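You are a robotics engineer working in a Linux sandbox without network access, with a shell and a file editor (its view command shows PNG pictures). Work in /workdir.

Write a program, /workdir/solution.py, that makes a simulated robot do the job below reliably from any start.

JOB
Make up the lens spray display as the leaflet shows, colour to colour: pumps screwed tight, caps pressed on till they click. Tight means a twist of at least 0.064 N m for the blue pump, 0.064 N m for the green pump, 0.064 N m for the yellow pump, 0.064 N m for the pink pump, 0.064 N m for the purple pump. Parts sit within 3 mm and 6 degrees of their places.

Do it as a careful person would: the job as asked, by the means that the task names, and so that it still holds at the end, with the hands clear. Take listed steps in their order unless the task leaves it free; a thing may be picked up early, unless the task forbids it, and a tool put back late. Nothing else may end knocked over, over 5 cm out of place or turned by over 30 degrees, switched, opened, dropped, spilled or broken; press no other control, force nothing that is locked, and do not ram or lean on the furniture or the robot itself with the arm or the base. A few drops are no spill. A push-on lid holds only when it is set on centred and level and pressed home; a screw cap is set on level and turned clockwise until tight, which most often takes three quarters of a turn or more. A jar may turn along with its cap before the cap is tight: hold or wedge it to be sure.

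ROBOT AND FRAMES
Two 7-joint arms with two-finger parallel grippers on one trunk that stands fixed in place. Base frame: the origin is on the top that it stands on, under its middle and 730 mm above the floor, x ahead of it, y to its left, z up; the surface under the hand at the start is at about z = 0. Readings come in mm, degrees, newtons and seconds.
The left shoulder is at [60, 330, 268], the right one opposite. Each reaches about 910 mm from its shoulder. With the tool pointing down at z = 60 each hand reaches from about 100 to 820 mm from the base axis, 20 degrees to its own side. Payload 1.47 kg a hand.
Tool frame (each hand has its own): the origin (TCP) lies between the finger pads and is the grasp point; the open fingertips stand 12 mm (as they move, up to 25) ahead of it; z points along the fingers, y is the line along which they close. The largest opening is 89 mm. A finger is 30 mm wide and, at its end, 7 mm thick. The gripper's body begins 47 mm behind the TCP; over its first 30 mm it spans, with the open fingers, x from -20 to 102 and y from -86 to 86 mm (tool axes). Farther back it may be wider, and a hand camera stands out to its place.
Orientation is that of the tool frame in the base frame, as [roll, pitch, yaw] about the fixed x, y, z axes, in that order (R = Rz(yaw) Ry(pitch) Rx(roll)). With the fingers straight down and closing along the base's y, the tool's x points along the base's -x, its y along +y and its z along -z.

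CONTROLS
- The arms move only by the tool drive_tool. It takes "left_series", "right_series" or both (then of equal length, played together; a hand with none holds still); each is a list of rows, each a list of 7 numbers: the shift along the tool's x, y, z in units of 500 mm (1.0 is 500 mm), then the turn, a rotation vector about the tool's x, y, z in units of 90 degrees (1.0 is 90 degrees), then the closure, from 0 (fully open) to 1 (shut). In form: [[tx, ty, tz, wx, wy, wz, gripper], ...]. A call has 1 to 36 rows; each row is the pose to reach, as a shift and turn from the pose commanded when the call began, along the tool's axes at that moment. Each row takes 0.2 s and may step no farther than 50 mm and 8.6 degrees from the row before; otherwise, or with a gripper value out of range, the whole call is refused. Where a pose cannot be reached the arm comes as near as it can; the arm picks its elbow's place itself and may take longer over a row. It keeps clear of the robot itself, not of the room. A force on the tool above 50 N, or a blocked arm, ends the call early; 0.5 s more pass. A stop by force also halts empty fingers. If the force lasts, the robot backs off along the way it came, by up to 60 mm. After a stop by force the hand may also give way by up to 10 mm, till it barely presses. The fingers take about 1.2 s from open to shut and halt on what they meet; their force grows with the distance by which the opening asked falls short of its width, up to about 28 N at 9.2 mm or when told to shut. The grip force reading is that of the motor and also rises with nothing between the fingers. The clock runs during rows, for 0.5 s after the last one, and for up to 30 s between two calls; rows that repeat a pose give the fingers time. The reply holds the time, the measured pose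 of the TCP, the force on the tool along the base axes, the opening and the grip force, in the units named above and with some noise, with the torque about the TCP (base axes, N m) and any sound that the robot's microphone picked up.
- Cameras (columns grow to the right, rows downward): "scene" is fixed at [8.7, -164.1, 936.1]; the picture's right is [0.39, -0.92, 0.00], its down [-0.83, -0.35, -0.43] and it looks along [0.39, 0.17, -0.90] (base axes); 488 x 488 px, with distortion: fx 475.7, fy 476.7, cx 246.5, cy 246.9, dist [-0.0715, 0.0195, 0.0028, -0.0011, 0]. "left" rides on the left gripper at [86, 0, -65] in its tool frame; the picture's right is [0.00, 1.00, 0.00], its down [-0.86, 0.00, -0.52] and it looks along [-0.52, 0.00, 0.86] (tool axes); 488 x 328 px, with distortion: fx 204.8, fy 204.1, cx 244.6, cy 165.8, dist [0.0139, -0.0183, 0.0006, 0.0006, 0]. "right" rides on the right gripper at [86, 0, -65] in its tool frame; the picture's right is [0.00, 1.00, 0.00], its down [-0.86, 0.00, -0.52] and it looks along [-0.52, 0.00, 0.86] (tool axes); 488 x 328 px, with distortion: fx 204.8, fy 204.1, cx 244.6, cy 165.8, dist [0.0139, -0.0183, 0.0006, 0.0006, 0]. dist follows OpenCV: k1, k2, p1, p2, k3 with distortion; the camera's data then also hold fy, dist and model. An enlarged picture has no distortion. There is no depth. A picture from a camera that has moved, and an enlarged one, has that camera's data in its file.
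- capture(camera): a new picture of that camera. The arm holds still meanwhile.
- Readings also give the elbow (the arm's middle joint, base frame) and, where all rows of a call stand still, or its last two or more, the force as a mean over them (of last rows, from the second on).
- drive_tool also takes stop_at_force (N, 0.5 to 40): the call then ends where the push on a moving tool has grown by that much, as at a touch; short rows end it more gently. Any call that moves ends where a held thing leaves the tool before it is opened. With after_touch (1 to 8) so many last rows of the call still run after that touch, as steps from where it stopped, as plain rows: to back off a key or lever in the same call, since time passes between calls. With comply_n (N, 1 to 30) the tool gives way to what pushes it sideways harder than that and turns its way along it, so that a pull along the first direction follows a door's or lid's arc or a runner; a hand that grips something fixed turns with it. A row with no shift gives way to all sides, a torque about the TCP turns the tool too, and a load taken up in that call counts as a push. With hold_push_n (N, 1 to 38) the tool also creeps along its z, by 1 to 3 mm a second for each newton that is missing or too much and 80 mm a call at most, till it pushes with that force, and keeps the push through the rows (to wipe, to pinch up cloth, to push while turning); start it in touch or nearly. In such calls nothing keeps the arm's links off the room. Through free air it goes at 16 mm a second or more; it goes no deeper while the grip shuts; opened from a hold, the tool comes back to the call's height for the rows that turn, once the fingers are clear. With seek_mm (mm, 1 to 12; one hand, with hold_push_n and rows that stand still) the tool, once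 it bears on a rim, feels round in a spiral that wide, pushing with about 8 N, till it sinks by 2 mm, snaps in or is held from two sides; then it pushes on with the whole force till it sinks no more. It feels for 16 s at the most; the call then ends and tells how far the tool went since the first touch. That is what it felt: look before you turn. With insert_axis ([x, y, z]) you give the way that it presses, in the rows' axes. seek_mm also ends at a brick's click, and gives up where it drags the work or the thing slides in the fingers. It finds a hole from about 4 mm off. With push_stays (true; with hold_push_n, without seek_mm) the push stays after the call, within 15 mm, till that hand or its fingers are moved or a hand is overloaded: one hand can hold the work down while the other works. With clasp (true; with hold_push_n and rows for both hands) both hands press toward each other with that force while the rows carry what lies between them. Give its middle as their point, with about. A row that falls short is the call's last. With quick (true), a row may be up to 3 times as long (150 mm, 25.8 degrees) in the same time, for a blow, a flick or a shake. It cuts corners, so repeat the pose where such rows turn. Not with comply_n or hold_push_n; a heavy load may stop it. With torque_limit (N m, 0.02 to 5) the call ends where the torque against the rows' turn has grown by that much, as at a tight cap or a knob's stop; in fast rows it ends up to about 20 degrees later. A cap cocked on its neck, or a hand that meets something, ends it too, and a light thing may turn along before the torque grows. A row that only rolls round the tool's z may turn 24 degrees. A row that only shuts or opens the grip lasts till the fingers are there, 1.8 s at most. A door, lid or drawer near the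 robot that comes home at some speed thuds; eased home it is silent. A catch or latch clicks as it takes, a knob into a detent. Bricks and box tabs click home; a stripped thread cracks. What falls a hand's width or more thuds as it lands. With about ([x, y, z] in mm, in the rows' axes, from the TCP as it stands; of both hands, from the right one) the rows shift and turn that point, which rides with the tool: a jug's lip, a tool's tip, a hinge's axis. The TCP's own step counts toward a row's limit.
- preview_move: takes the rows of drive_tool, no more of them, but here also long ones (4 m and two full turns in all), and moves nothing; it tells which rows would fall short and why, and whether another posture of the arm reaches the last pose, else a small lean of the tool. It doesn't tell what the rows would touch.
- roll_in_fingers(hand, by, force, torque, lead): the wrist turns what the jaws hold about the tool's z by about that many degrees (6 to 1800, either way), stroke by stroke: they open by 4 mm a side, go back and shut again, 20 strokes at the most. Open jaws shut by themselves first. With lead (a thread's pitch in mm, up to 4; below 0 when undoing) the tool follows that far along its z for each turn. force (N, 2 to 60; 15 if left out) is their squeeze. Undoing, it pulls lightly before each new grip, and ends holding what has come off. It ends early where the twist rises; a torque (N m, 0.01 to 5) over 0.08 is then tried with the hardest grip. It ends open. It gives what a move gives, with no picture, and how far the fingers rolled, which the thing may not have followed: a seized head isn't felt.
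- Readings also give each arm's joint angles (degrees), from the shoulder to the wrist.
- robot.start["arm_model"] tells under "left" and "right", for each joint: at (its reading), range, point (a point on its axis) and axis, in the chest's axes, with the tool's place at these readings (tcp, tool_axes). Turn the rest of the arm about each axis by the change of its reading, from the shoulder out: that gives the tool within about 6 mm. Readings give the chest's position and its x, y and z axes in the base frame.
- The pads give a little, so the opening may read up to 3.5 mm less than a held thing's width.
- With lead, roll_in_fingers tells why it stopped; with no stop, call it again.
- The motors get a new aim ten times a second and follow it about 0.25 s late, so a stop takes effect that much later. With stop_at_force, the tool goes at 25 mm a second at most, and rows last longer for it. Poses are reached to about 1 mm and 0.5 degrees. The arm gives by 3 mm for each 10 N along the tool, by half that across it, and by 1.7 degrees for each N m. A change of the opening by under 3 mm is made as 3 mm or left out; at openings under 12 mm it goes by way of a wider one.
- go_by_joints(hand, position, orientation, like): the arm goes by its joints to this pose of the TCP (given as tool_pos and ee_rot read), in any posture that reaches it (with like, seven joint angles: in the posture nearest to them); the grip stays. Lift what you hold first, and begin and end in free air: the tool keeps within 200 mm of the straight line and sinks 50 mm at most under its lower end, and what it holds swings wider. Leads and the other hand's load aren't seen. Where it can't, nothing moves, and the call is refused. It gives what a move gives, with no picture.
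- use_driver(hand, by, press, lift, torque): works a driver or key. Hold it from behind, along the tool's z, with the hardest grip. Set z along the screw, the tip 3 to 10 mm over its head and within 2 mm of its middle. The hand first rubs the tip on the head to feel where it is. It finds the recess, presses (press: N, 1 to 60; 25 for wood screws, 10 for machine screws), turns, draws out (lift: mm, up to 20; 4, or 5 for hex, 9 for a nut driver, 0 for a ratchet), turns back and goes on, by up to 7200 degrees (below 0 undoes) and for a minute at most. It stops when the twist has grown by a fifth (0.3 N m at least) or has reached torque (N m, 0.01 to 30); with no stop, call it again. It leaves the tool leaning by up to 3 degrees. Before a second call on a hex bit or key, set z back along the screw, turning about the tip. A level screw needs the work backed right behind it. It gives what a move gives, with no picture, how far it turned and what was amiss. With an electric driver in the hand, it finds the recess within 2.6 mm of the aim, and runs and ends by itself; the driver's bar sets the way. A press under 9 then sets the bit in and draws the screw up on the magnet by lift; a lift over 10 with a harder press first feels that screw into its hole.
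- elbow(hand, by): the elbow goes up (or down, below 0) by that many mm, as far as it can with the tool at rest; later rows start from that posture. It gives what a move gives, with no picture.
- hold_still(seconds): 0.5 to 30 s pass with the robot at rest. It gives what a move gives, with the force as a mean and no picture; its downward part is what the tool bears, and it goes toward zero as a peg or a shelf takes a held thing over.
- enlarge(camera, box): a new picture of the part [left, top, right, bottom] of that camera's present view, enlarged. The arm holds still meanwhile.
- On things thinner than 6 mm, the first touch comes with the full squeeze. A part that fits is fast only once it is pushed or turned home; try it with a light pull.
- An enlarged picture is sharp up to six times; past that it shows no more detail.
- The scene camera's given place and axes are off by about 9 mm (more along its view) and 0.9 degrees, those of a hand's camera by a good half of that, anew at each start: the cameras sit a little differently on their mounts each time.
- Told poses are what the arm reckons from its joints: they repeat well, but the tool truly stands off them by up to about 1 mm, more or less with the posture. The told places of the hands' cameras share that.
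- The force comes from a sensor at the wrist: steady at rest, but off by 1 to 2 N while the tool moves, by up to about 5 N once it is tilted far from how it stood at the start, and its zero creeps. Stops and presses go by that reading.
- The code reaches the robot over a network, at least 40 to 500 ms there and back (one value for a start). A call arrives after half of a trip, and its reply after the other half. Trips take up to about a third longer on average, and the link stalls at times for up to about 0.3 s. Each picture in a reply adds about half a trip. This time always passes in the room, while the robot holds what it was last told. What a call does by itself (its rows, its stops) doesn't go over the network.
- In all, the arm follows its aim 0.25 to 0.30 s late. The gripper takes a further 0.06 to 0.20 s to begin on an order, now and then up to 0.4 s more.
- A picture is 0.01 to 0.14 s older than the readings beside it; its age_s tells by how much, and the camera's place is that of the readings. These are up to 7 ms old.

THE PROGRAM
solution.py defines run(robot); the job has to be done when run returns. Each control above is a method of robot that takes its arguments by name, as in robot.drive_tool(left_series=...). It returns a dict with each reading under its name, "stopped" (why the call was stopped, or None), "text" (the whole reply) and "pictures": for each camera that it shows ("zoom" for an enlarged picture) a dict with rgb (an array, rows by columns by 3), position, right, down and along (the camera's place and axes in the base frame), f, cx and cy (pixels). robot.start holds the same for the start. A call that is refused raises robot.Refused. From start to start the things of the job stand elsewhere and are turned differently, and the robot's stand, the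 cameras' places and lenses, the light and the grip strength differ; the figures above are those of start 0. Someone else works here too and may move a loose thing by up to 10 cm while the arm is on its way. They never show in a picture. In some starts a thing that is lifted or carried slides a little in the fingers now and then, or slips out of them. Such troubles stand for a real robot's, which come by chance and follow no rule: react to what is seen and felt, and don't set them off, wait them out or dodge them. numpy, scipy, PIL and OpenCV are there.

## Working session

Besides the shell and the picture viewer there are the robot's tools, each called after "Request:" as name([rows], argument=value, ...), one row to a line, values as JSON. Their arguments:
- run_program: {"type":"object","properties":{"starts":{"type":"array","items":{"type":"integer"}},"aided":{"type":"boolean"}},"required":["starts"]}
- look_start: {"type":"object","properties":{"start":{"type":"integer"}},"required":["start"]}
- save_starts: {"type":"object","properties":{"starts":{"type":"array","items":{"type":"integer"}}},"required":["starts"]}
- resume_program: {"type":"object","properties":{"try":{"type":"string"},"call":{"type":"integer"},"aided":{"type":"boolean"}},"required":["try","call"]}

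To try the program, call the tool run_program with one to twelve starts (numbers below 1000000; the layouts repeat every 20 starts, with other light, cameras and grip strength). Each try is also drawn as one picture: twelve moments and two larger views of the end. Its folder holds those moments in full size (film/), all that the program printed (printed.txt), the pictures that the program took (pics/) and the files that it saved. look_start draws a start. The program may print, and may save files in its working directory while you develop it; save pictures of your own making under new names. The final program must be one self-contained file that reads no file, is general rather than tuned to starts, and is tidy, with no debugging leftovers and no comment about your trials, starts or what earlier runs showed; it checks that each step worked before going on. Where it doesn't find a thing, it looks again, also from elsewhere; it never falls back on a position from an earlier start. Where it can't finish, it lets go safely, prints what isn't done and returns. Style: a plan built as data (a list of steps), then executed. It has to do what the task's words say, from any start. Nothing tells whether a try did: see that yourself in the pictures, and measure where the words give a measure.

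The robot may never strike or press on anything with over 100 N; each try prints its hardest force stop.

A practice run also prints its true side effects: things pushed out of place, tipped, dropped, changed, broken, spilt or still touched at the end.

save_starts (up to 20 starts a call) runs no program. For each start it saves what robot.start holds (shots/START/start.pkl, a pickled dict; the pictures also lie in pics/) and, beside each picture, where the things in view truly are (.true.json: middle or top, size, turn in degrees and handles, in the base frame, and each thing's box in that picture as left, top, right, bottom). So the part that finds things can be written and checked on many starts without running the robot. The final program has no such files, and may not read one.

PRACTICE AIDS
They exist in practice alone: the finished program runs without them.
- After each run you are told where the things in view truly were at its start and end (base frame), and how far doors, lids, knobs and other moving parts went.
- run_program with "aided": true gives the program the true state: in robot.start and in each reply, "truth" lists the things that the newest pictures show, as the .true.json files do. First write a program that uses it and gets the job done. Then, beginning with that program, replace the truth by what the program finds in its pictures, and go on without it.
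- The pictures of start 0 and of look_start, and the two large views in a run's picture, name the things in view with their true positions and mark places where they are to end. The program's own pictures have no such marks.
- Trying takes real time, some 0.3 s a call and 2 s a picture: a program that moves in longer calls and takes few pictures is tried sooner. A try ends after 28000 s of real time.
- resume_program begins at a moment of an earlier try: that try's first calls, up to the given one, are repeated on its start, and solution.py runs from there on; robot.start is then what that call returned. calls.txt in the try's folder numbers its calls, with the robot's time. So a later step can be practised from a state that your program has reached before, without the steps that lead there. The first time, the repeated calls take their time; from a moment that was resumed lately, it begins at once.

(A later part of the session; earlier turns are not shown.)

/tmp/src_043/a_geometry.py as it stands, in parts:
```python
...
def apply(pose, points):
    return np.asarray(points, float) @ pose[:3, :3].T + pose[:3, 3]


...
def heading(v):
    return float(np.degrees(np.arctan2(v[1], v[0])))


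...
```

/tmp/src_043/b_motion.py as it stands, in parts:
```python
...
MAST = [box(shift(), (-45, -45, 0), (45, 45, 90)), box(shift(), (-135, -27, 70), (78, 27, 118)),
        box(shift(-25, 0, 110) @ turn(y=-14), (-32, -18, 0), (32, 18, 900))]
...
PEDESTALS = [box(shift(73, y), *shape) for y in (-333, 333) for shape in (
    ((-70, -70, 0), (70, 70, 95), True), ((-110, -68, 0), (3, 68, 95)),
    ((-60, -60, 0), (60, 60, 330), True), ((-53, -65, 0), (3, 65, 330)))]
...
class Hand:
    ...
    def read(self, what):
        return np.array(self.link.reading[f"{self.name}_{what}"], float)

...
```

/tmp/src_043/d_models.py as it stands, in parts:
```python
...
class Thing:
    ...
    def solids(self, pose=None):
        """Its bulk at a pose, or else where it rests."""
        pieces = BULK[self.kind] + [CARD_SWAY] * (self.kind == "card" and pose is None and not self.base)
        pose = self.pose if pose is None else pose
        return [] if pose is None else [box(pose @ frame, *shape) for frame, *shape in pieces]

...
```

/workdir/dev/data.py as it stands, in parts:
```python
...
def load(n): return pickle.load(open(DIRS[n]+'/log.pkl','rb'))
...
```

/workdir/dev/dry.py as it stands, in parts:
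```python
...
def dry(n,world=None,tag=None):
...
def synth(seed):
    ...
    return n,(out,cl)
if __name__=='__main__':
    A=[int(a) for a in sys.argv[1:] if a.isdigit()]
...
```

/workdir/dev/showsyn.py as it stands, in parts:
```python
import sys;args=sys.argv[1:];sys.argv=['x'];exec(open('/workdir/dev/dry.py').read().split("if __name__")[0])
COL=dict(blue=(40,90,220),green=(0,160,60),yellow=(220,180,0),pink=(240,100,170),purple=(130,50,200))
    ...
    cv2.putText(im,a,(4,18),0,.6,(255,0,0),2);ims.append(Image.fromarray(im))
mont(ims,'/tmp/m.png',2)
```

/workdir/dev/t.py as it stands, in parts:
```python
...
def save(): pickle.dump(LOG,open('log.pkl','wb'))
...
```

```bash
cd /workdir; cat > /tmp/t21.py <<'E'
import pickle,glob,numpy as np,re
for f in sorted(glob.glob('/workdir/runs/03[3489]_*/log.pkl')+glob.glob('/workdir/runs/04*/log.pkl')):
    L=pickle.load(open(f,'rb'));tr=open(f.replace('log.pkl','trace.txt')).read()
    sq=[l.split('squared')[1][:28] for l in tr.split('\n') if 'squared' in l];co=[l.split('corner')[1][:18] for l in tr.split('\n') if ' corner' in l]
    n=0
    for i,(a,k,r) in enumerate(L[:-1]):
        if a=='drive_tool' and isinstance(r,dict):
            h='left' if 'left_series' in k else 'right'
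            if len(k[h+'_series'])==1 and 1.5<r[h+'_gripper_width']<5 and k[h+'_series'][0][6]==1 and n==0:
                n+=1;q=L[i+1][2]
                d=f.split('/')[-2]
                print(d.ljust(15),int(d.split('start')[1])%20,h[0],r[h+'_gripper_width'],r[h+'_gripper_force'],r[h+'_contact_force'],r[h+'_moment'],'->',q[h+'_gripper_width'],q[h+'_gripper_force'],q[h+'_contact_force'],q[h+'_moment'],'SLIP' if q['stopped'] else '',sq[:1],co[:1])
E
python3 /tmp/t21.py | sort -k2,2n | cut -c1-220
```

```text
033_start80     0 r 2.7 24.9 [0.3, 1.1, -0.7] [-0.02, 0.03, -0.01] -> 2.7 24.9 [0.3, 0.6, -1.4] [-0.09, 0.04, 0.0]  [' [0.  0.  0.6 0.  0.  0. ] N'] [' [ 1.4 -0.2 -0.   ']
038_start100    0 r 2.8 24.5 [-0.6, -0.2, 0.5] [-0.01, -0.09, 0.01] -> 2.8 24.9 [-0.7, -0.1, 0.2] [0.01, -0.11, 0.0]  [' [0.  0.  0.6 0.  0.  0. ] N'] [' [ 0.2 -0.2  0.   ']
040_start120    0 r 2.7 24.1 [0.8, 0.1, -0.1] [-0.05, 0.12, 0.03] -> 2.7 23.8 [0.8, 0.1, -0.4] [-0.02, 0.12, 0.02]  [' [0.  0.  0.9 0.  0.  0. ] N'] [' [ 1.3 -0.1 -0.  -']
042_start50000  0 r 2.8 25.1 [-0.5, 0.8, -0.2] [0.05, -0.09, 0.01] -> 2.8 25.2 [-0.7, -0.1, -0.6] [0.03, -0.11, 0.03]  [' [0.  0.  0.3 0.  0.  0. ] N'] [' [ 1.8 -0.   0.  -']
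033_start81     1 r 2.8 24.9 [-0.1, -0.4, -0.9] [0.15, -0.03, -0.03] -> 2.8 25.2 [-0.5, -0.8, -1.6] [0.12, -0.07, 0.02]  [' [0.  0.  0.6 0.  0.  0. ] N'] [' [ 0.5  0.1  0.  -']
038_start101    1 r 2.9 24.8 [-0.1, -0.3, 0.6] [0.08, -0.03, 0.01] -> 2.9 25.1 [0.2, -0.8, 0.1] [0.13, 0.03, -0.02]  [' [0.  0.  0.4 0.  0.  0. ] N'] [' [ 0.2 -0.4  0.  -']
039_start121    1 r 2.8 24.9 [-0.3, 0.3, 0.3] [-0.05, -0.07, -0.02] -> 0.0 21.8 [-0.1, 0.3, 0.1] [-0.06, -0.04, -0.02] SLIP [' [ 0.  0. -2.  0.  0.  0.] N'] [' [12.7  0.  -0.  -']
039_start141    1 r 2.8 24.6 [0.2, 0.0, -0.6] [-0.02, 0.03, 0.02] -> 2.8 25.5 [0.6, 0.3, -0.9] [-0.05, 0.07, 0.01]  [' [ 0.   0.  -0.2  0.   0.   '] [' [ 0.4 -0.3  0.   ']
040_start161    1 r 2.8 24.6 [-0.5, -0.9, 0.7] [0.03, -0.03, -0.02] -> 2.8 24.8 [-0.4, -0.4, 0.1] [0.06, -0.07, -0.01]  [' [0.  0.  0.3 0.  0.  0. ] N'] [' [ 1.1 -0.3 -0.  -']
042_start50001  1 r 2.7 25.1 [-0.8, 0.0, 0.1] [-0.06, -0.07, -0.01] -> 2.7 24.9 [-0.4, 0.0, -0.6] [0.01, -0.06, 0.02]  [' [ 0.  0. -0.  0.  0.  0.] N'] [' [-1.2 -0.4 -0.  -']
033_start82     2 r 2.7 18.8 [-0.1, 0.6, -0.5] [-0.01, -0.04, -0.03] -> 2.7 19.4 [-0.2, 0.3, -0.5] [-0.05, -0.03, -0.02]  [' [0.  0.  0.8 0.  0.  0. ] N'] [' [ 0.9 -0.1  0.   ']
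038_start102    2 r 2.8 24.8 [0.2, 0.2, -0.9] [0.04, 0.03, 0.06] -> 2.8 25.2 [0.1, 0.1, -1.8] [-0.01, 0.04, 0.02]  [' [0.  0.  0.1 0.  0.  0. ] N'] [' [-0.1 -0.3 -0.  -']
041_start1002   2 r 2.8 24.3 [0.0, 0.6, -0.8] [-0.1, -0.04, 0.03] -> 2.8 24.6 [0.0, 0.7, -1.3] [-0.08, 0.0, -0.01]  [' [0.  0.  0.2 0.  0.  0. ] N'] [' [ 0.3 -0.7 -0.  -']
041_start1022   2 r 2.9 24.7 [0.1, -0.2, -0.8] [0.05, -0.03, 0.02] -> 2.9 24.7 [0.3, -0.4, -1.1] [0.05, 0.04, -0.02]  [' [0.  0.  0.4 0.  0.  0. ] N'] [' [ 0.1 -0.1 -0.   ']
043_start7002   2 r 2.8 24.9 [-0.2, -0.3, 0.9] [0.08, -0.06, 0.01] -> 2.8 25.2 [0.1, -0.4, 0.3] [0.08, 0.0, 0.0]  [' [0.  0.  0.5 0.  0.  0. ] N'] [' [ 0.3 -0.2  0.  -']
033_start83     3 r 2.9 25.0 [0.3, -0.2, 0.4] [-0.06, 0.06, -0.07] -> 2.9 24.8 [0.3, 0.3, -0.3] [-0.04, 0.06, -0.01]  [' [0.  0.  0.5 0.  0.  0. ] N'] [' [0.3 0.1 0.  0.  ']
038_start103    3 r 2.8 24.6 [-1.1, -0.1, 0.9] [0.02, -0.16, -0.02] -> 2.8 24.8 [-0.7, 0.2, 0.1] [-0.05, -0.09, -0.01]  [' [0.  0.  0.5 0.  0.  0. ] N'] [' [-0.3 -0.2  0.  -']
040_start123    3 r 2.9 24.8 [-0.3, -0.2, 0.3] [0.05, -0.03, 0.04] -> 2.9 25.1 [-0.1, -0.5, -0.5] [0.05, 0.03, 0.0]  [' [0.  0.  0.1 0.  0.  0. ] N'] [' [-0.2 -0.1 -0.  -']
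042_start50003  3 r 2.9 25.3 [-1.3, -0.8, 0.1] [0.07, -0.18, 0.0] -> 2.9 25.1 [-1.3, -0.5, -0.6] [0.06, -0.16, 0.01]  [' [0.  0.  0.6 0.  0.  0. ] N'] [' [-0.2 -0.2  0.  -']
034_start84     4 r 2.9 24.8 [-1.1, -0.7, 0.2] [0.1, -0.14, -0.01] -> 2.9 25.1 [-0.9, -0.5, -0.5] [0.05, -0.1, -0.02]  [' [0.  0.  0.5 0.  0.  0. ] N'] [' [ 1.  -0.2 -0.  -']
039_start104    4 r 2.8 17.9 [-0.1, -0.1, 0.2] [-0.06, -0.07, 0.02] -> 2.8 17.6 [-0.2, 0.3, -0.4] [-0.05, -0.04, 0.01]  [' [0.  0.  0.5 0.  0.  0. ] N'] [' [ 1.3 -0.2 -0.   ']
040_start124    4 r 2.9 20.2 [-0.3, 0.3, 0.1] [-0.06, -0.07, -0.02] -> 2.9 20.1 [-0.3, 0.4, -0.4] [-0.07, -0.02, -0.02]  [' [0.  0.  0.7 0.  0.  0. ] N'] [' [ 0.9 -0.2  0.   ']
042_start50004  4 r 2.9 18.7 [0.0, -0.2, 0.5] [0.0, 0.0, -0.01] -> 2.9 18.5 [0.1, -0.2, -0.6] [-0.01, 0.03, 0.0]  [' [0.  0.  0.3 0.  0.  0. ] N'] [' [ 0.9 -0.2  0.  -']
034_start85     5 r 2.6 24.5 [0.2, 0.1, 0.7] [0.0, 0.06, -0.03] -> 2.6 25.1 [0.5, 0.6, -0.1] [-0.08, 0.07, -0.01]  [' [0.  0.  0.3 0.  0.  0. ] N'] [' [ 0.4 -0.2 -0.  -']
039_start105    5 r 2.8 24.4 [0.9, -0.8, 0.5] [0.14, 0.13, -0.03] -> 2.8 25.0 [1.2, -1.1, -0.5] [0.16, 0.18, -0.02]  [' [0.  0.  0.6 0.  0.  0. ] N'] [' [-1.1 -0.2 -0.   ']
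041_start1005   5 r 2.7 24.5 [-0.2, 0.0, -0.1] [-0.08, 0.01, 0.05] -> 0.0 22.6 [0.2, 0.2, -0.2] [-0.04, 0.02, 0.01] SLIP [' [ 0.   0.  -3.6  0.   0.   '] [' [21.3 -0.5  0.   ']
041_start1025   5 r 2.8 24.7 [0.7, 0.4, -0.3] [0.01, 0.04, 0.0] -> 2.8 24.3 [0.8, 0.2, -0.8] [-0.06, 0.1, -0.02]  [' [0.  0.  0.3 0.  0.  0. ] N'] [' [ 2.5 -0.4  0.  -']
043_start7005   5 r 2.7 24.8 [-0.7, 0.4, 0.4] [-0.03, -0.12, 0.02] -> 2.7 24.7 [-1.0, 0.5, 0.0] [-0.07, -0.18, 0.0]  [' [0.  0.  0.1 0.  0.  0. ] N'] [' [ 1.2 -0.2 -0.  -']
034_start86     6 r 2.7 24.9 [-0.2, 0.1, 1.0] [-0.09, -0.02, -0.03] -> 2.7 25.2 [-0.2, 0.3, 0.6] [-0.03, -0.01, 0.0]  [' [0.  0.  0.2 0.  0.  0. ] N'] [' [-0.1 -0.1  0.   ']
039_start106    6 r 2.9 25.2 [-0.5, -1.4, 0.0] [0.07, -0.05, 0.0] -> 0.0 22.4 [-0.3, -0.1, 0.0] [0.02, -0.03, 0.0] SLIP [] []
040_start126    6 r 2.9 17.2 [0.8, 0.1, -0.2] [-0.01, 0.11, 0.0] -> 2.9 16.9 [0.8, -0.3, -0.6] [0.05, 0.14, 0.0]  [' [0.  0.  0.7 0.  0.  0. ] N'] [' [ 0.9 -0.4 -0.   ']
042_start50006  6 r 2.9 24.6 [0.1, -0.4, 0.4] [0.04, 0.03, -0.03] -> 2.9 25.5 [0.5, -0.4, -0.3] [0.04, 0.08, 0.0]  [' [0.  0.  0.2 0.  0.  0. ] N'] [' [-0.4 -0.2 -0.   ']
034_start87     7 r 2.6 25.1 [-0.5, 0.3, 0.3] [-0.11, -0.09, -0.05] -> 2.6 25.2 [-0.3, 0.7, -0.1] [-0.09, -0.05, -0.02]  [' [0.  0.  0.3 0.  0.  0. ] N'] [' [ 0.8 -0.4 -0.   ']
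039_start107    7 r 2.9 24.6 [-0.1, 0.4, 0.8] [-0.05, 0.0, 0.03] -> 2.9 24.6 [0.1, 0.6, 0.2] [-0.09, 0.03, -0.01]  [' [0.  0.  0.5 0.  0.  0. ] N'] [' [ 0.3 -0.1 -0.  -']
041_start1007   7 r 2.7 16.9 [0.2, 0.0, -0.3] [0.04, 0.0, 0.04] -> 2.7 17.1 [0.0, -0.1, -0.7] [0.01, 0.02, 0.01]  [' [0.  0.  0.4 0.  0.  0. ] N'] [' [-0.  -0.2 -0.   ']
043_start7007   7 r 2.8 24.7 [0.0, -0.8, 0.3] [0.13, 0.01, 0.01] -> 2.8 24.8 [0.1, -1.0, -0.1] [0.15, 0.04, -0.01]  [' [0.  0.  0.2 0.  0.  0. ] N'] [' [-0.7 -0.2  0.  -']
034_start88     8 r 2.9 24.9 [-0.8, 0.2, -0.1] [0.12, -0.14, 0.04] -> 2.9 24.8 [-0.8, -0.7, -0.3] [0.09, -0.11, 0.02]  [' [ 0.   0.  -0.5  0.   0.   '] [' [ 1.8 -0.3 -0.  -']
038_start108    8 r 2.9 17.8 [0.1, -0.4, 0.1] [-0.05, 0.05, -0.01] -> 2.9 17.5 [0.6, 0.3, -0.5] [-0.06, 0.08, -0.01]  [' [0.  0.  0.6 0.  0.  0. ] N'] [' [ 1.2 -0.  -0.   ']
041_start1008   8 r 2.9 24.8 [0.2, 0.1, 0.3] [-0.01, 0.03, 0.01] -> 2.9 25.0 [0.4, 0.3, -0.4] [-0.03, 0.04, -0.01]  [' [0.  0.  0.5 0.  0.  0. ] N'] [' [ 1.4 -0.3  0.  -']
043_start7008   8 r 2.8 22.2 [-0.3, 0.8, 0.6] [-0.02, -0.06, -0.04] -> 2.8 21.8 [-0.3, 0.3, 0.2] [0.0, -0.05, -0.01]  [' [0.  0.  0.6 0.  0.  0. ] N'] [' [ 0.8 -0.1  0.  -']
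034_start89     9 r 2.7 23.3 [-0.4, -0.3, 0.3] [0.08, -0.06, 0.02] -> 2.7 22.8 [0.1, 0.2, -0.1] [-0.02, -0.01, 0.01]  [' [ 0.   0.  -0.1  0.   0.   '] [' [ 1.5 -0.4  0.  -']
039_start109    9 r 2.8 25.4 [-0.6, -0.2, 0.2] [0.03, -0.1, 0.0] -> 2.8 24.7 [-0.4, -0.6, -0.3] [0.05, -0.09, 0.01]  [' [0.  0.  0.6 0.  0.  0. ] N'] [' [ 2.8 -0.3  0.   ']
041_start1009   9 r 2.9 23.5 [0.1, -0.9, 0.6] [0.03, 0.02, -0.01] -> 2.9 22.7 [0.3, -0.1, -0.1] [0.01, 0.04, -0.01]  [' [0.  0.  0.2 0.  0.  0. ] N'] [' [ 1.3 -0.1  0.   ']
042_start50009  9 r 2.9 24.5 [0.2, 0.4, 0.0] [-0.02, 0.02, 0.0] -> 2.9 24.4 [0.1, 0.9, -0.8] [-0.12, 0.02, 0.01]  [' [0.  0.  0.6 0.  0.  0. ] N'] [' [ 1.2 -0.2 -0.  -']
043_start7009   9 r 2.7 24.4 [0.6, -0.4, 0.1] [-0.13, 0.12, 0.02] -> 2.7 24.6 [0.9, 0.3, -0.3] [-0.06, 0.12, 0.0]  [' [ 0.   0.  -0.3  0.   0.   '] [' [ 1.8 -0.  -0.   ']
034_start90     10 r 2.9 25.1 [0.2, -0.7, 0.3] [0.02, 0.03, 0.01] -> 2.9 25.0 [0.5, -0.5, -0.2] [0.07, 0.07, 0.0]  [' [ 0.   0.  -0.6  0.   0.   '] [' [ 1.1 -0.6 -0.  -']
039_start110    10 r 2.8 25.4 [-0.4, 0.0, 0.0] [-0.01, -0.08, -0.02] -> 2.8 25.3 [0.1, -0.1, -0.2] [-0.01, 0.02, 0.02]  [' [0.  0.  2.3 0.  0.  0. ] N'] [' [ 1.8 -0.1  0.  -']
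040_start130    10 r 2.9 23.0 [0.0, -0.5, 0.3] [0.11, 0.0, 0.03] -> 2.9 22.7 [0.1, -0.5, -0.1] [0.1, 0.02, 0.03]  [' [0.  0.  0.7 0.  0.  0. ] N'] [' [ 0.  -0.4  0.  -']
043_start7010   10 r 2.8 24.3 [0.0, 0.1, 0.5] [-0.06, -0.02, -0.06] -> 2.8 25.3 [-0.3, 0.1, 0.0] [-0.02, -0.04, -0.03]  [' [0.  0.  0.3 0.  0.  0. ] N'] [' [ 1.1 -0.3  0.   ']
034_start91     11 r 2.8 24.9 [0.3, 0.6, 0.3] [-0.07, 0.05, 0.0] -> 2.8 25.1 [0.6, 0.7, -0.2] [-0.09, 0.1, 0.0]  [' [0.  0.  0.2 0.  0.  0. ] N'] [' [-1.3 -0.2 -0.  -']
038_start111    11 r 2.7 18.0 [-0.8, 0.3, 0.2] [-0.11, -0.14, -0.02] -> 2.7 17.9 [-0.5, 1.0, -0.4] [-0.15, -0.07, -0.01]  [' [0.  0.  0.4 0.  0.  0. ] N'] [' [-0.1 -0.2  0.  -']
038_start131    11 r 2.7 23.2 [-0.4, 0.2, 0.1] [-0.09, -0.05, -0.01] -> 2.7 23.3 [0.0, 0.3, -0.5] [-0.04, 0.01, -0.02]  [' [0.  0.  0.1 0.  0.  0. ] N'] [' [ 0.5 -0.  -0.   ']
041_start1011   11 r 2.8 24.6 [0.2, -0.5, 0.6] [-0.01, 0.03, 0.01] -> 2.8 25.2 [0.4, -0.3, -0.2] [0.05, 0.08, 0.0]  [' [0.  0.  0.7 0.  0.  0. ] N'] [' [ 0.8 -0.2 -0.  -']
041_start1031   11 r 2.7 25.2 [0.3, -0.9, 0.0] [-0.02, 0.07, 0.01] -> 2.7 25.1 [0.6, -0.2, -0.2] [0.01, 0.1, 0.03]  [' [ 0.   0.  -0.2  0.   0.   '] [' [ 0.4 -0.3 -0.  -']
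042_start50011  11 r 2.9 21.6 [-0.7, -0.1, 0.3] [-0.09, -0.08, 0.02] -> 2.9 21.8 [-0.4, 0.1, -0.2] [-0.01, -0.04, 0.0]  [' [0.  0.  0.6 0.  0.  0. ] N'] [' [ 0.8 -0.4 -0.  -']
043_start7011   11 r 2.8 25.5 [-0.9, -0.8, 0.1] [-0.05, -0.11, -0.02] -> 2.8 25.3 [-0.6, 0.0, -0.5] [-0.01, -0.08, 0.02]  [' [0.  0.  0.3 0.  0.  0. ] N'] [' [ 0.8 -0.3 -0.   ']
033_start72     12 r 2.7 25.0 [0.1, -0.8, -0.1] [-0.04, 0.02, 0.02] -> 0.0 22.7 [-0.7, -0.2, -0.1] [0.01, -0.09, 0.0] SLIP [' [0.  0.  0.3 0.  0.  0. ] N'] [' [ 0.3 -0.1  0.  -']
034_start92     12 r 2.9 23.5 [0.6, -0.5, 0.6] [0.02, 0.09, 0.01] -> 2.9 23.6 [0.3, -0.5, -0.1] [0.09, 0.07, 0.0]  [' [0.  0.  0.8 0.  0.  0. ] N'] [' [ 0.8  0.1  0.  -']
039_start112    12 r 2.8 24.7 [0.3, 0.7, -0.1] [-0.05, 0.05, -0.03] -> 2.8 25.1 [0.8, 0.3, -0.3] [-0.04, 0.1, 0.0]  [' [0.  0.  1.2 0.  0.  0. ] N'] [' [ 8.7 -0.4 -0.   ']
040_start132    12 r 3.0 19.5 [-0.2, -0.1, 0.4] [0.09, -0.04, -0.01] -> 0.0 18.8 [0.1, -0.1, 0.1] [0.04, 0.01, -0.01] SLIP [' [  0.    0.  -13.2   0.    '] [' [ 6.5 -0.4 -0.   ']
042_start50012  12 r 2.7 25.1 [0.5, 0.4, -0.2] [-0.21, 0.05, 0.03] -> 2.7 25.0 [0.2, 0.8, -1.0] [-0.11, -0.02, 0.0]  [' [0.  0.  3.2 0.  0.  0. ] N'] [' [ 3.5 -0.2 -0.  -']
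043_start7012   12 r 2.9 22.3 [-0.2, -0.8, 0.3] [0.04, -0.01, -0.02] -> 0.0 20.2 [-0.2, -0.9, 0.0] [0.14, 0.01, -0.02] SLIP [' [0.  0.  0.3 0.  0.  0. ] N'] [' [ 1.9 -0.2  0.   ']
033_start73     13 r 2.7 19.2 [0.1, 0.3, 0.0] [-0.08, 0.04, 0.01] -> 2.7 19.0 [0.1, 0.3, -0.7] [-0.04, -0.02, -0.01]  [' [0.  0.  0.1 0.  0.  0. ] N'] [' [2.2 0.  0.  0.  ']
034_start93     13 r 2.9 19.0 [0.3, -0.2, -0.2] [0.01, 0.05, 0.0] -> 2.9 19.0 [0.0, 0.0, -0.8] [0.0, 0.01, 0.0]  [' [0.  0.  0.3 0.  0.  0. ] N'] [' [ 1.5  0.   0.  -']
039_start113    13 r 2.9 22.2 [0.0, -0.1, 0.0] [-0.09, 0.06, 0.0] -> 2.9 21.8 [0.3, 0.4, -0.4] [-0.07, 0.04, 0.0]  [' [ 0.   0.  -0.2  0.   0.   '] [' [ 2.3 -0.  -0.   ']
041_start1013   13 r 2.9 24.7 [0.0, -0.2, 0.2] [0.06, -0.05, 0.01] -> 2.9 24.8 [-0.5, -0.1, -0.8] [0.0, -0.1, 0.01]  [' [0.  0.  0.3 0.  0.  0. ] N'] [' [ 0.  -0.5  0.  -']
043_start7013   13 r 2.7 24.8 [-0.1, 0.2, 0.6] [0.04, -0.04, -0.03] -> 2.7 24.7 [-0.2, 0.0, 0.0] [0.0, -0.06, 0.0]  [' [0.  0.  0.1 0.  0.  0. ] N'] [' [ 2.1 -0.3 -0.  -']
033_start74     14 r 2.7 19.8 [-0.3, -0.5, 0.0] [-0.01, -0.05, 0.01] -> 2.7 20.0 [0.0, -0.1, -0.8] [0.01, 0.0, 0.0]  [' [0.  0.  2.4 0.  0.  0. ] N'] [' [ 0.9 -0.2 -0.   ']
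034_start94     14 r 2.9 24.5 [-0.5, -0.3, -0.1] [-0.04, -0.1, 0.01] -> 2.9 24.3 [-0.1, 0.2, -0.4] [-0.02, -0.04, 0.0]  [' [0.  0.  0.5 0.  0.  0. ] N'] [' [ 0.9  0.1  0.  -']
039_start114    14 r 2.9 24.9 [0.6, 0.5, 0.0] [0.05, 0.08, 0.02] -> 2.9 24.8 [0.8, -0.4, 0.0] [0.05, 0.13, 0.0]  [' [0.  0.  0.3 0.  0.  0. ] N'] [' [ 0.  0. -0.  0. ']
040_start134    14 r 2.7 24.7 [-0.5, 0.0, -0.1] [-0.01, -0.09, -0.02] -> 2.7 24.7 [-0.3, 0.1, -0.5] [0.0, -0.05, 0.0]  [' [0.  0.  0.6 0.  0.  0. ] N'] [' [-0.5  0.   0.  -']
042_start50014  14 r 2.9 20.7 [-0.3, -1.0, 0.2] [0.18, -0.03, 0.03] -> 2.9 21.0 [0.1, -1.0, -0.3] [0.18, 0.04, 0.03]  [' [0.  0.  0.4 0.  0.  0. ] N'] [' [ 0.1 -0.5  0.   ']
033_start75     15 r 2.9 25.3 [0.1, -0.7, 0.4] [0.0, 0.01, 0.0] -> 2.9 24.6 [0.2, -0.3, -0.4] [0.04, 0.04, -0.02]  [' [0.  0.  0.7 0.  0.  0. ] N'] [' [ 0.6 -0.1  0.  -']
038_start95     15 r 2.7 24.8 [0.6, 0.0, 0.0] [0.1, 0.08, -0.02] -> 2.7 25.4 [0.5, -0.1, -0.3] [0.02, 0.08, -0.01]  [' [0.  0.  0.2 0.  0.  0. ] N'] [' [ 0.5  0.  -0.  -']
040_start115    15 r 2.9 24.8 [0.2, 1.1, 0.1] [-0.15, 0.03, -0.02] -> 2.9 25.0 [-0.1, 1.1, -0.6] [-0.18, -0.01, -0.02]  [' [0.  0.  0.5 0.  0.  0. ] N'] [' [-0.6 -0.   0.  -']
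043_start7015   15 r 2.9 25.3 [0.1, 0.3, 0.1] [-0.06, 0.03, 0.0] -> 2.9 24.8 [0.2, 0.8, 0.0] [-0.15, 0.05, -0.02]  [' [0.  0.  0.7 0.  0.  0. ] N'] [' [-0.5 -0.  -0.  -']
033_start76     16 r 2.8 24.2 [0.6, -0.5, 0.1] [0.04, 0.08, 0.05] -> 2.8 24.9 [0.7, 0.2, -0.6] [-0.01, 0.08, 0.02]  [' [0.  0.  0.2 0.  0.  0. ] N'] [' [ 1.8 -0.6  0.  -']
038_start96     16 r 2.7 24.9 [1.0, -0.1, -0.7] [0.04, 0.12, -0.01] -> 2.7 25.3 [0.9, 0.0, -1.6] [0.0, 0.1, -0.02]  [' [ 0.  -0.  -0.1  0.   0.   '] [' [ 1.9 -0.4  0.  -']
040_start116    16 r 2.8 20.0 [-0.5, 0.1, -0.3] [0.08, -0.06, -0.03] -> 2.8 20.8 [-0.4, -0.1, -1.0] [0.03, -0.08, 0.01]  [' [0.  0.  0.1 0.  0.  0. ] N'] [' [ 1.4 -0.1 -0.   ']
042_start50016  16 r 2.8 24.9 [0.5, -0.1, -0.2] [-0.01, 0.06, -0.01] -> 2.8 25.5 [0.8, -0.2, -0.5] [0.02, 0.11, -0.02]  [' [0.  0.  0.4 0.  0.  0. ] N'] [' [ 1.2 -0.2 -0.   ']
043_start7016   16 r 2.6 25.3 [0.6, -0.1, 0.4] [0.0, 0.06, 0.02] -> 2.6 25.4 [0.4, -0.2, -0.3] [0.04, 0.03, 0.02]  [' [0.  0.  0.4 0.  0.  0. ] N'] [' [ 0.8 -0.2 -0.  -']
033_start77     17 r 2.8 22.2 [0.1, 0.0, 0.3] [0.11, 0.0, 0.04] -> 2.8 21.1 [0.1, -0.3, -0.1] [0.08, 0.04, -0.01]  [' [0.  0.  0.4 0.  0.  0. ] N'] [' [-0.7 -0.2 -0.   ']
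034_start97     17 r 2.9 24.4 [-0.7, 0.0, 0.5] [-0.01, -0.11, 0.0] -> 2.9 24.9 [-0.4, 0.0, 0.3] [0.01, -0.04, 0.01]  [' [0.  0.  0.3 0.  0.  0. ] N'] [' [ 0.6 -0.  -0.   ']
038_start117    17 r 2.6 23.9 [0.2, 0.3, 0.2] [-0.03, 0.03, -0.03] -> 2.6 23.6 [0.1, 0.1, 0.0] [-0.02, 0.03, 0.0]  [' [0.  0.  0.3 0.  0.  0. ] N'] [' [ 0.3  0.1  0.  -']
040_start137    17 r 2.7 20.2 [0.2, -0.4, 0.4] [0.04, 0.03, 0.0] -> 2.7 20.6 [0.5, -0.5, -0.2] [0.07, 0.07, 0.0]  [' [0.  0.  0.7 0.  0.  0. ] N'] [' [-0.8 -0.3 -0.  -']
041_start1037   17 r 2.8 25.2 [-0.3, 0.4, 0.1] [-0.03, -0.05, 0.06] -> 2.8 25.3 [0.1, 0.3, -0.8] [-0.02, 0.03, 0.05]  [' [0.  0.  0.6 0.  0.  0. ] N'] [' [ 0.3  0.1  0.  -']
043_start7017   17 r 3.0 24.9 [0.5, -0.3, 0.3] [-0.11, 0.09, -0.03] -> 3.0 24.6 [0.5, 0.1, -0.5] [-0.03, 0.09, -0.01]  [' [0.  0.  0.2 0.  0.  0. ] N'] [' [ 0.3 -0.2 -0.  -']
033_start78     18 r 3.0 23.8 [0.5, -0.2, 0.7] [-0.02, 0.09, 0.06] -> 3.0 23.4 [0.7, 0.3, -0.2] [-0.04, 0.08, 0.01]  [' [0.  0.  0.5 0.  0.  0. ] N'] [' [ 1.7 -0.2 -0.   ']
038_start98     18 r 2.7 24.9 [-0.7, 0.9, 0.3] [-0.08, -0.15, -0.05] -> 2.7 25.1 [-0.8, 0.7, -0.1] [-0.11, -0.15, -0.01]  [' [0.  0.  0.5 0.  0.  0. ] N'] [' [ 2.1  0.2  0.  -']
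039_start118    18 r 2.9 25.3 [0.1, 0.3, -0.4] [0.03, -0.06, -0.04] -> 2.9 25.3 [0.0, -0.2, -0.9] [0.04, -0.03, 0.0]  [' [0.  0.  0.4 0.  0.  0. ] N'] [' [ 1.5 -0.1  0.  -']
041_start1018   18 r 2.9 24.3 [0.2, -0.3, 0.0] [-0.01, 0.1, 0.09] -> 2.9 24.5 [0.8, 0.0, -0.9] [-0.01, 0.12, 0.03]  [' [0.  0.  0.5 0.  0.  0. ] N'] [' [ 2.4 -0.3 -0.   ']
042_start50018  18 r 2.9 24.3 [0.7, 0.1, -0.1] [0.02, 0.11, 0.03] -> 2.9 24.7 [0.7, -0.1, -0.1] [0.02, 0.11, 0.02]  [' [0.  0.  0.8 0.  0.  0. ] N'] [' [ 1.9 -0.1  0.  -']
033_start79     19 r 2.7 24.6 [-0.2, -0.4, -0.5] [0.05, -0.04, -0.02] -> 2.7 24.6 [0.2, 0.2, -1.5] [-0.02, 0.0, -0.02]  [' [0.  0.  0.2 0.  0.  0. ] N'] [' [2.5 0.1 0.  0.  ']
038_start99     19 r 2.8 25.2 [1.6, 0.0, 0.3] [0.11, 0.2, 0.0] -> 2.8 25.3 [1.7, -0.4, 0.2] [0.07, 0.22, -0.02]  [' [0. 0. 0. 0. 0. 0.] None'] [' [ 1.8 -0.3  0.  -']
040_start119    19 r 2.8 24.5 [0.9, -0.2, -0.3] [0.02, 0.14, 0.02] -> 2.8 24.9 [1.2, 0.0, -0.9] [0.01, 0.17, 0.01]  [' [0. 0. 0. 0. 0. 0.] None'] [' [ 0.6 -0.1 -0.   ']
042_start50019  19 r 2.9 25.2 [-0.9, -0.2, 0.5] [0.08, -0.13, -0.05] -> 2.9 24.8 [-0.6, -0.3, 0.0] [0.07, -0.12, -0.03]  [' [0. 0. 1. 0. 0. 0.] None'] [' [ 1.5  0.   0.  -']
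```

```bash
cd /workdir; cat > /tmp/t22.py <<'E'
import sys;seed=int(sys.argv[1]);sys.argv=['x']
exec(open('/workdir/dev/dry.py').read().replace("if __name__=='__main__'","if 0"))
np.set_printoptions(precision=0,suppress=True,linewidth=200)
n,(th,cl)=synth(seed)
im=np.full((800,1200,3),255,np.uint8)
def draw(S,c):
    for pose,half,*_ in S:
        q=apply(pose,list(product(*zip(-half,half))))[:,:2];q=np.c_[600-q[:,1],700-q[:,0]]
        cv2.polylines(im,[cv2.convexHull(q.round().astype(np.int32))],True,c,1)
draw(MAST+PEDESTALS+list(cl),(120,120,120))
C=dict(blue=(0,0,255),green=(0,160,0),yellow=(200,170,0),pink=(255,80,160),purple=(130,0,200))
for k,c,p in th:
    draw(Thing(k).solids(p),C.get(c,(0,0,0)))
    if k=='bottle': print(c,p[:3,3],heading(p[:,0]))
Image.fromarray(im).save('/tmp/m.png')
E
python3 /tmp/t22.py 474
```

```text
blue [ 31. 247.   0.] 135.02737874118526
green [342. 218.   0.] -179.99274993031804
yellow [393. 189.   0.] 102.12990457070434
pink [104.  75.   0.] 89.0277775333233
purple [460. 236.   0.] -168.75532436490863
```

View /tmp/m.png

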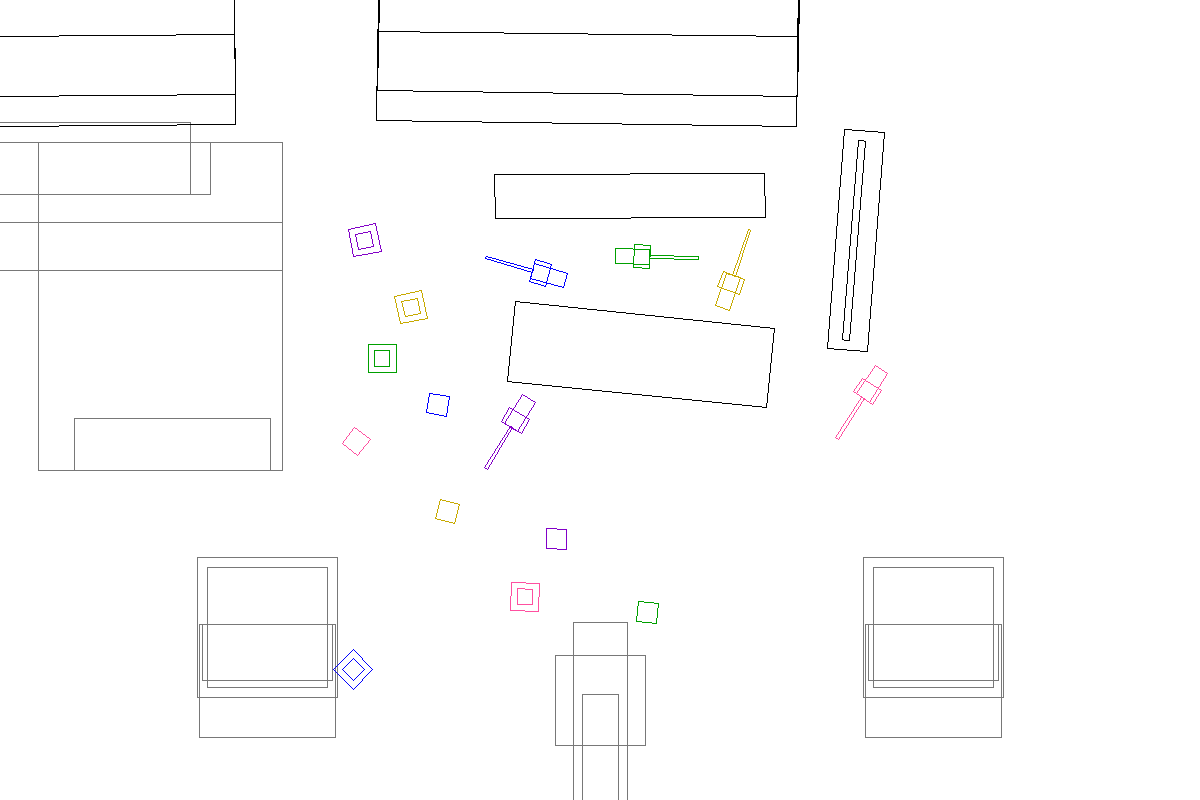

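View /workdir/runs/043_start7013/film.png

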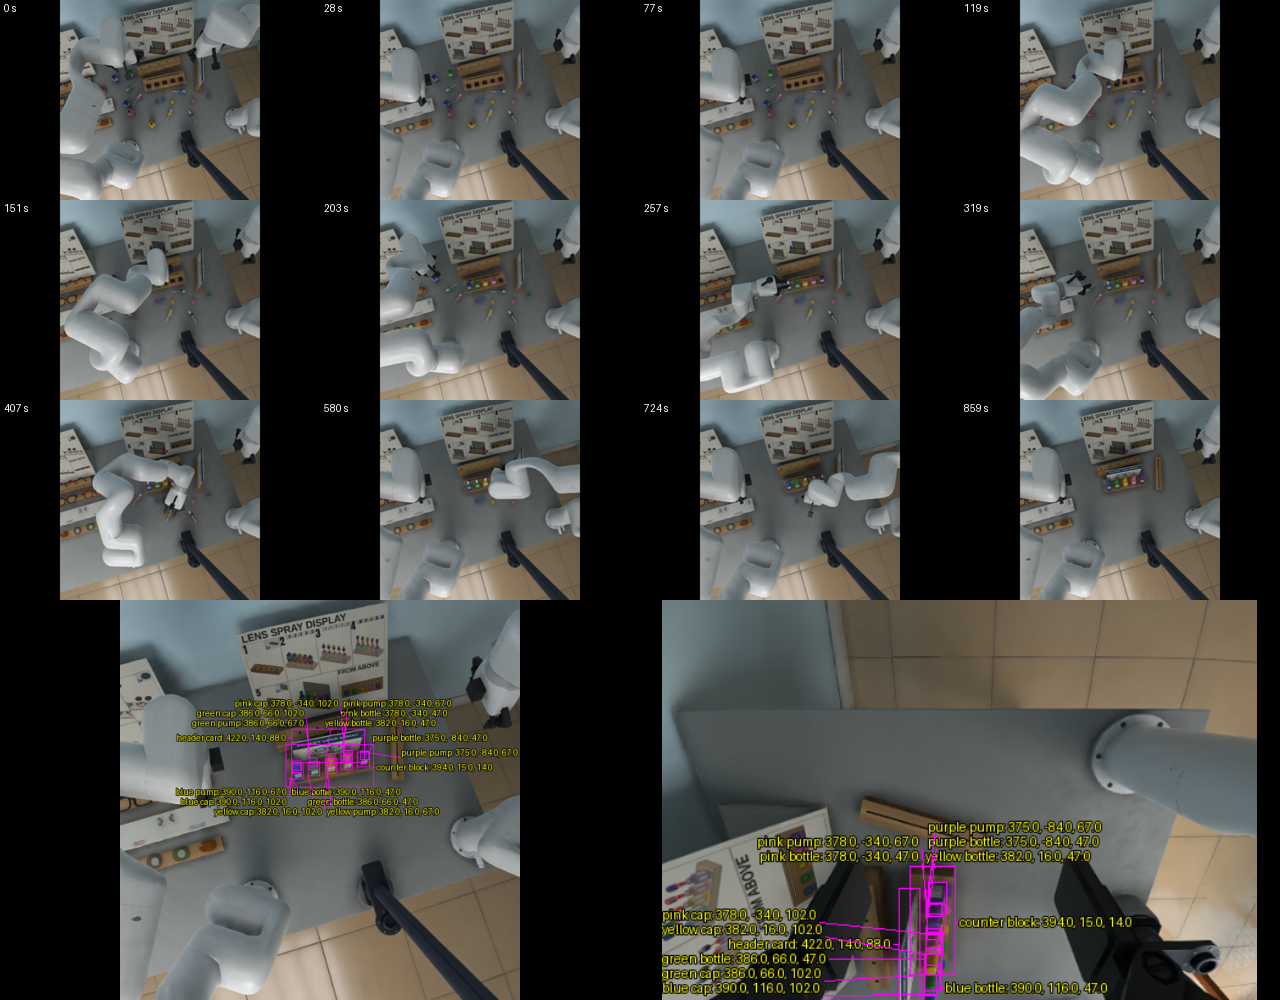

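```bash
cd /workdir; ls runs/043_start7013 runs/043_start7013/film; cat dev/build.sh; cat dev/trace.py 2>/dev/null | head -90; for d in runs/04[0-3]*; do grep -c seek_mm $d/calls.txt; done | sort | uniq -c
```

```text
runs/043_start7013:
calls.txt
film
film.png
log.pkl
notes.pkl
pics
printed.txt
solution.py
trace.txt

runs/043_start7013/film:
00_0s.png
01_28s.png
02_77s.png
03_119s.png
04_151s.png
05_203s.png
06_257s.png
07_319s.png
08_407s.png
09_580s.png
10_724s.png
11_859s.png
cd /workdir; cat src/[a-z]_*.py dev/trace.py > solution.py; [ -n "$1" ] && echo "$1" >> solution.py; python3 -c "exec(open('solution.py').read())"


# ================= development trace
import pickle,time,traceback
np.set_printoptions(precision=1,suppress=True,linewidth=250)
LOG=[];NOTES=[];PR=[];TR=[];TRUTH={};NOW=[0]
def T(*a): TR.append(f'{len(LOG)+1:4d} {NOW[0]:6.1f} '+' '.join(f'{x:.2f}' if isinstance(x,(float,np.floating)) else str(x) for x in a))
def P(*a): T(*a);print(TR[-1][:110]) if len(PR)<6 else 0;PR.append(0)
def six(D): return np.r_[D[:3,3],rotvec(D)]
_call=Link.call
def _c(self,control,**k):
    if NOW[0]>LIMIT or len(LOG)>1500 or time.process_time()-C0>CPU: raise SystemError('limit')
    try: r=_call(self,control,**k)
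    except Trouble as e: LOG.append((control,k,str(e)));T('REFUSED',str(e)[:200]);raise
    LOG.append((control,k,{a:({c:{x:y for x,y in p.items() if x!='rgb'} for c,p in b.items()} if a=='pictures' else b) for a,b in r.items()}))
    NOW[0]=r.get('t',NOW[0])
    for t in r.get('truth',[]): TRUTH[t['name']]=t
    if 'left_tool_pos' in r:
        h=k.get('hand') or ('left' if 'left_series' in k else 'right')
        extra=[l for l in r['text'].split('\n') if not l.startswith(('left_','right_','chest','t:')) and 'joints allow' not in l]
        if extra or 'hold_push_n' in k or 'stop_at_force' in k: T('   ',h[0],control[:5],{a:b for a,b in k.items() if 'series' not in a and a not in('position','orientation','like','insert_axis','hand')},np.array(r[h+'_tool_pos']),'w',r[h+'_gripper_width'],'F',np.array(r[h+'_contact_force']),'M',r[h+'_moment'],[e[:150] for e in extra])
    return r
Link.call=_c
def _wrap(owner,name,pre=None,post=None):
    f=owner[name] if isinstance(owner,dict) else getattr(owner,name)
    def w(*a,**k):
        s=pre(*a) if pre else None
        r=f(*a,**k)
        if post: post(r,s,*a)
        return r
    w.__name__=name
    if isinstance(owner,dict): owner[name]=w
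    else: setattr(owner,name,w)
G_=globals()
def err(t,pose=None):
    pose=t.pose if pose is None else pose
    n={'block':'counter block','card':'header card','holder':'pump holder'}.get(t.kind,str(t))
    if n not in TRUTH or pose is None: return ''
    return 'err '+str(apply(pose,[0,0,dict(bottle=38.5,pump=-7.25,cap=12,block=14,card=80,holder=28)[t.kind]])-TRUTH[n]['centre'])+f' tilt {lean(pose):.0f}/{TRUTH[n]["tilt"]}'
lam=lambda Q:round(float(np.degrees(np.arccos(np.clip(-Q[2,2],-1,1)))))
_wrap(G_,'take',lambda b,w,t,*o:T('TAKE',t,w.hand.name,'lean',lam(t.pose@w.grasp),lam(w.goal@w.grasp),'at',t.pose[:3,3]),lambda r,s,b,w,t,*o:T('  gripped',w.hand.width,six(inverse(w.grasp)@w.hand.grasp)))
def _rf(r,s,b,t,v,*a):
    d=six(inverse(s)@t.pose) if s is not None and t.pose is not None else np.zeros(6)
    if not a or r<.4 or abs(d[:3]).max()>2.5: (P if s is not None and (t.lost or abs(d[:3]).max()>10) else T)('  refind' if not a else '  watch',t,r,len(v),d,'LOST'*int(t.lost),err(t))
_wrap(Bench,'refind',lambda b,t,*a:t.pose,_rf)
def _ih(r,s,v,p,tool,g,sol):
    NOTES.append(dict(i=len(LOG),n=4,kind=p.kind,colour=p.colour,tool=tool,grasp=g,solids=sol))
    (T if r is g else P)('  in hand',p,'same' if r is g else six(inverse(r)@g),err(p,tool@inverse(r)))
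_wrap(G_,'match_in_hand',None,_ih)
_wrap(G_,'sight_block',None,lambda r,s,b,h,v:T('  sight',six(inverse(b.block.pose)@r)))
_wrap(G_,'offset_from',None,lambda r,s,b,v,bp,p:T('  offset',p,r[0],r[1],TRUTH.get(str(p),{}).get('centre'),TRUTH.get(str(p),{}).get('tilt')))
_wrap(G_,'unload',lambda b,h:P('unload',h.load))
_wrap(G_,'lay_aside',None,lambda r,s,b,p,*a:r and P('laid aside',p))
_wrap(G_,'slide_holder',lambda b,g:P('slide',(g-b.holder.pose)[:2,3]))
_wrap(G_,'screwing_stroke',None,lambda r,s,b,p:T('SCREW',p,r[0].name,r[2]))
_wrap(Bench,'search',lambda b,w:P('search',[str(t) for t in w]))
_wrap(G_,'recover',lambda b:T('recover'))
_plan=make_plan
def make_plan(b):
    plan=_plan(b)
    def mk(f,s):
        def a(*x):
            T('STEP',s,s.tries)
            try: f(*x)
            except Trouble as e: (T if 'hard to get' in str(e) else P)('!!',s,':',e);raise
            finally: _save()
        a.__name__=f.__name__;return a
    for s in plan: s.action=mk(s.action,s)
    return [s for s in plan if s.stage<=LAST]
LIMIT=2000;LAST=99;CPU=450;C0=time.process_time()
def _save(): open('trace.txt','w').write('\n'.join(TR)+'\n')
_run=run
def run(robot):
    t0=time.process_time()
    try: _run(robot)
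    except SystemError: print('LIMIT')
    except Exception: print(traceback.format_exc()[-900:])
    finally:
        seeks=sum('seek_mm' in k for _,k,_ in LOG);print('calls',len(LOG),'t',NOW[0],'cpu',round(time.process_time()-t0),'seeks',seeks)
        _save();pickle.dump(NOTES,open('notes.pkl','wb'));pickle.dump([('start',{},{a:b for a,b in robot.start.items() if a!='pictures'})]+LOG,open('log.pkl','wb'))
_wrap(G_,'square_card',lambda h,p:h.grasp,lambda r,s,h,p:T('  squared',six(h.grasp@inverse(s)),TRUTH.get('header card')))
_wrap(G_,'sight_card',lambda h,v:h.grasp,lambda r,s,h,v:T('  corner',six(s@inverse(h.grasp)),err(h.load,h.load_pose)))
_wrap(G_,'leave_upright',None,lambda r,s,h:T('  left',h.width))
_wrap(G_,'match',None,lambda r,s,v,e,*a:e is CARD_TOP and P('  top',r[0],lean(r[1]),TRUTH.get('header card',{}).get('tilt')))
     48 0
```

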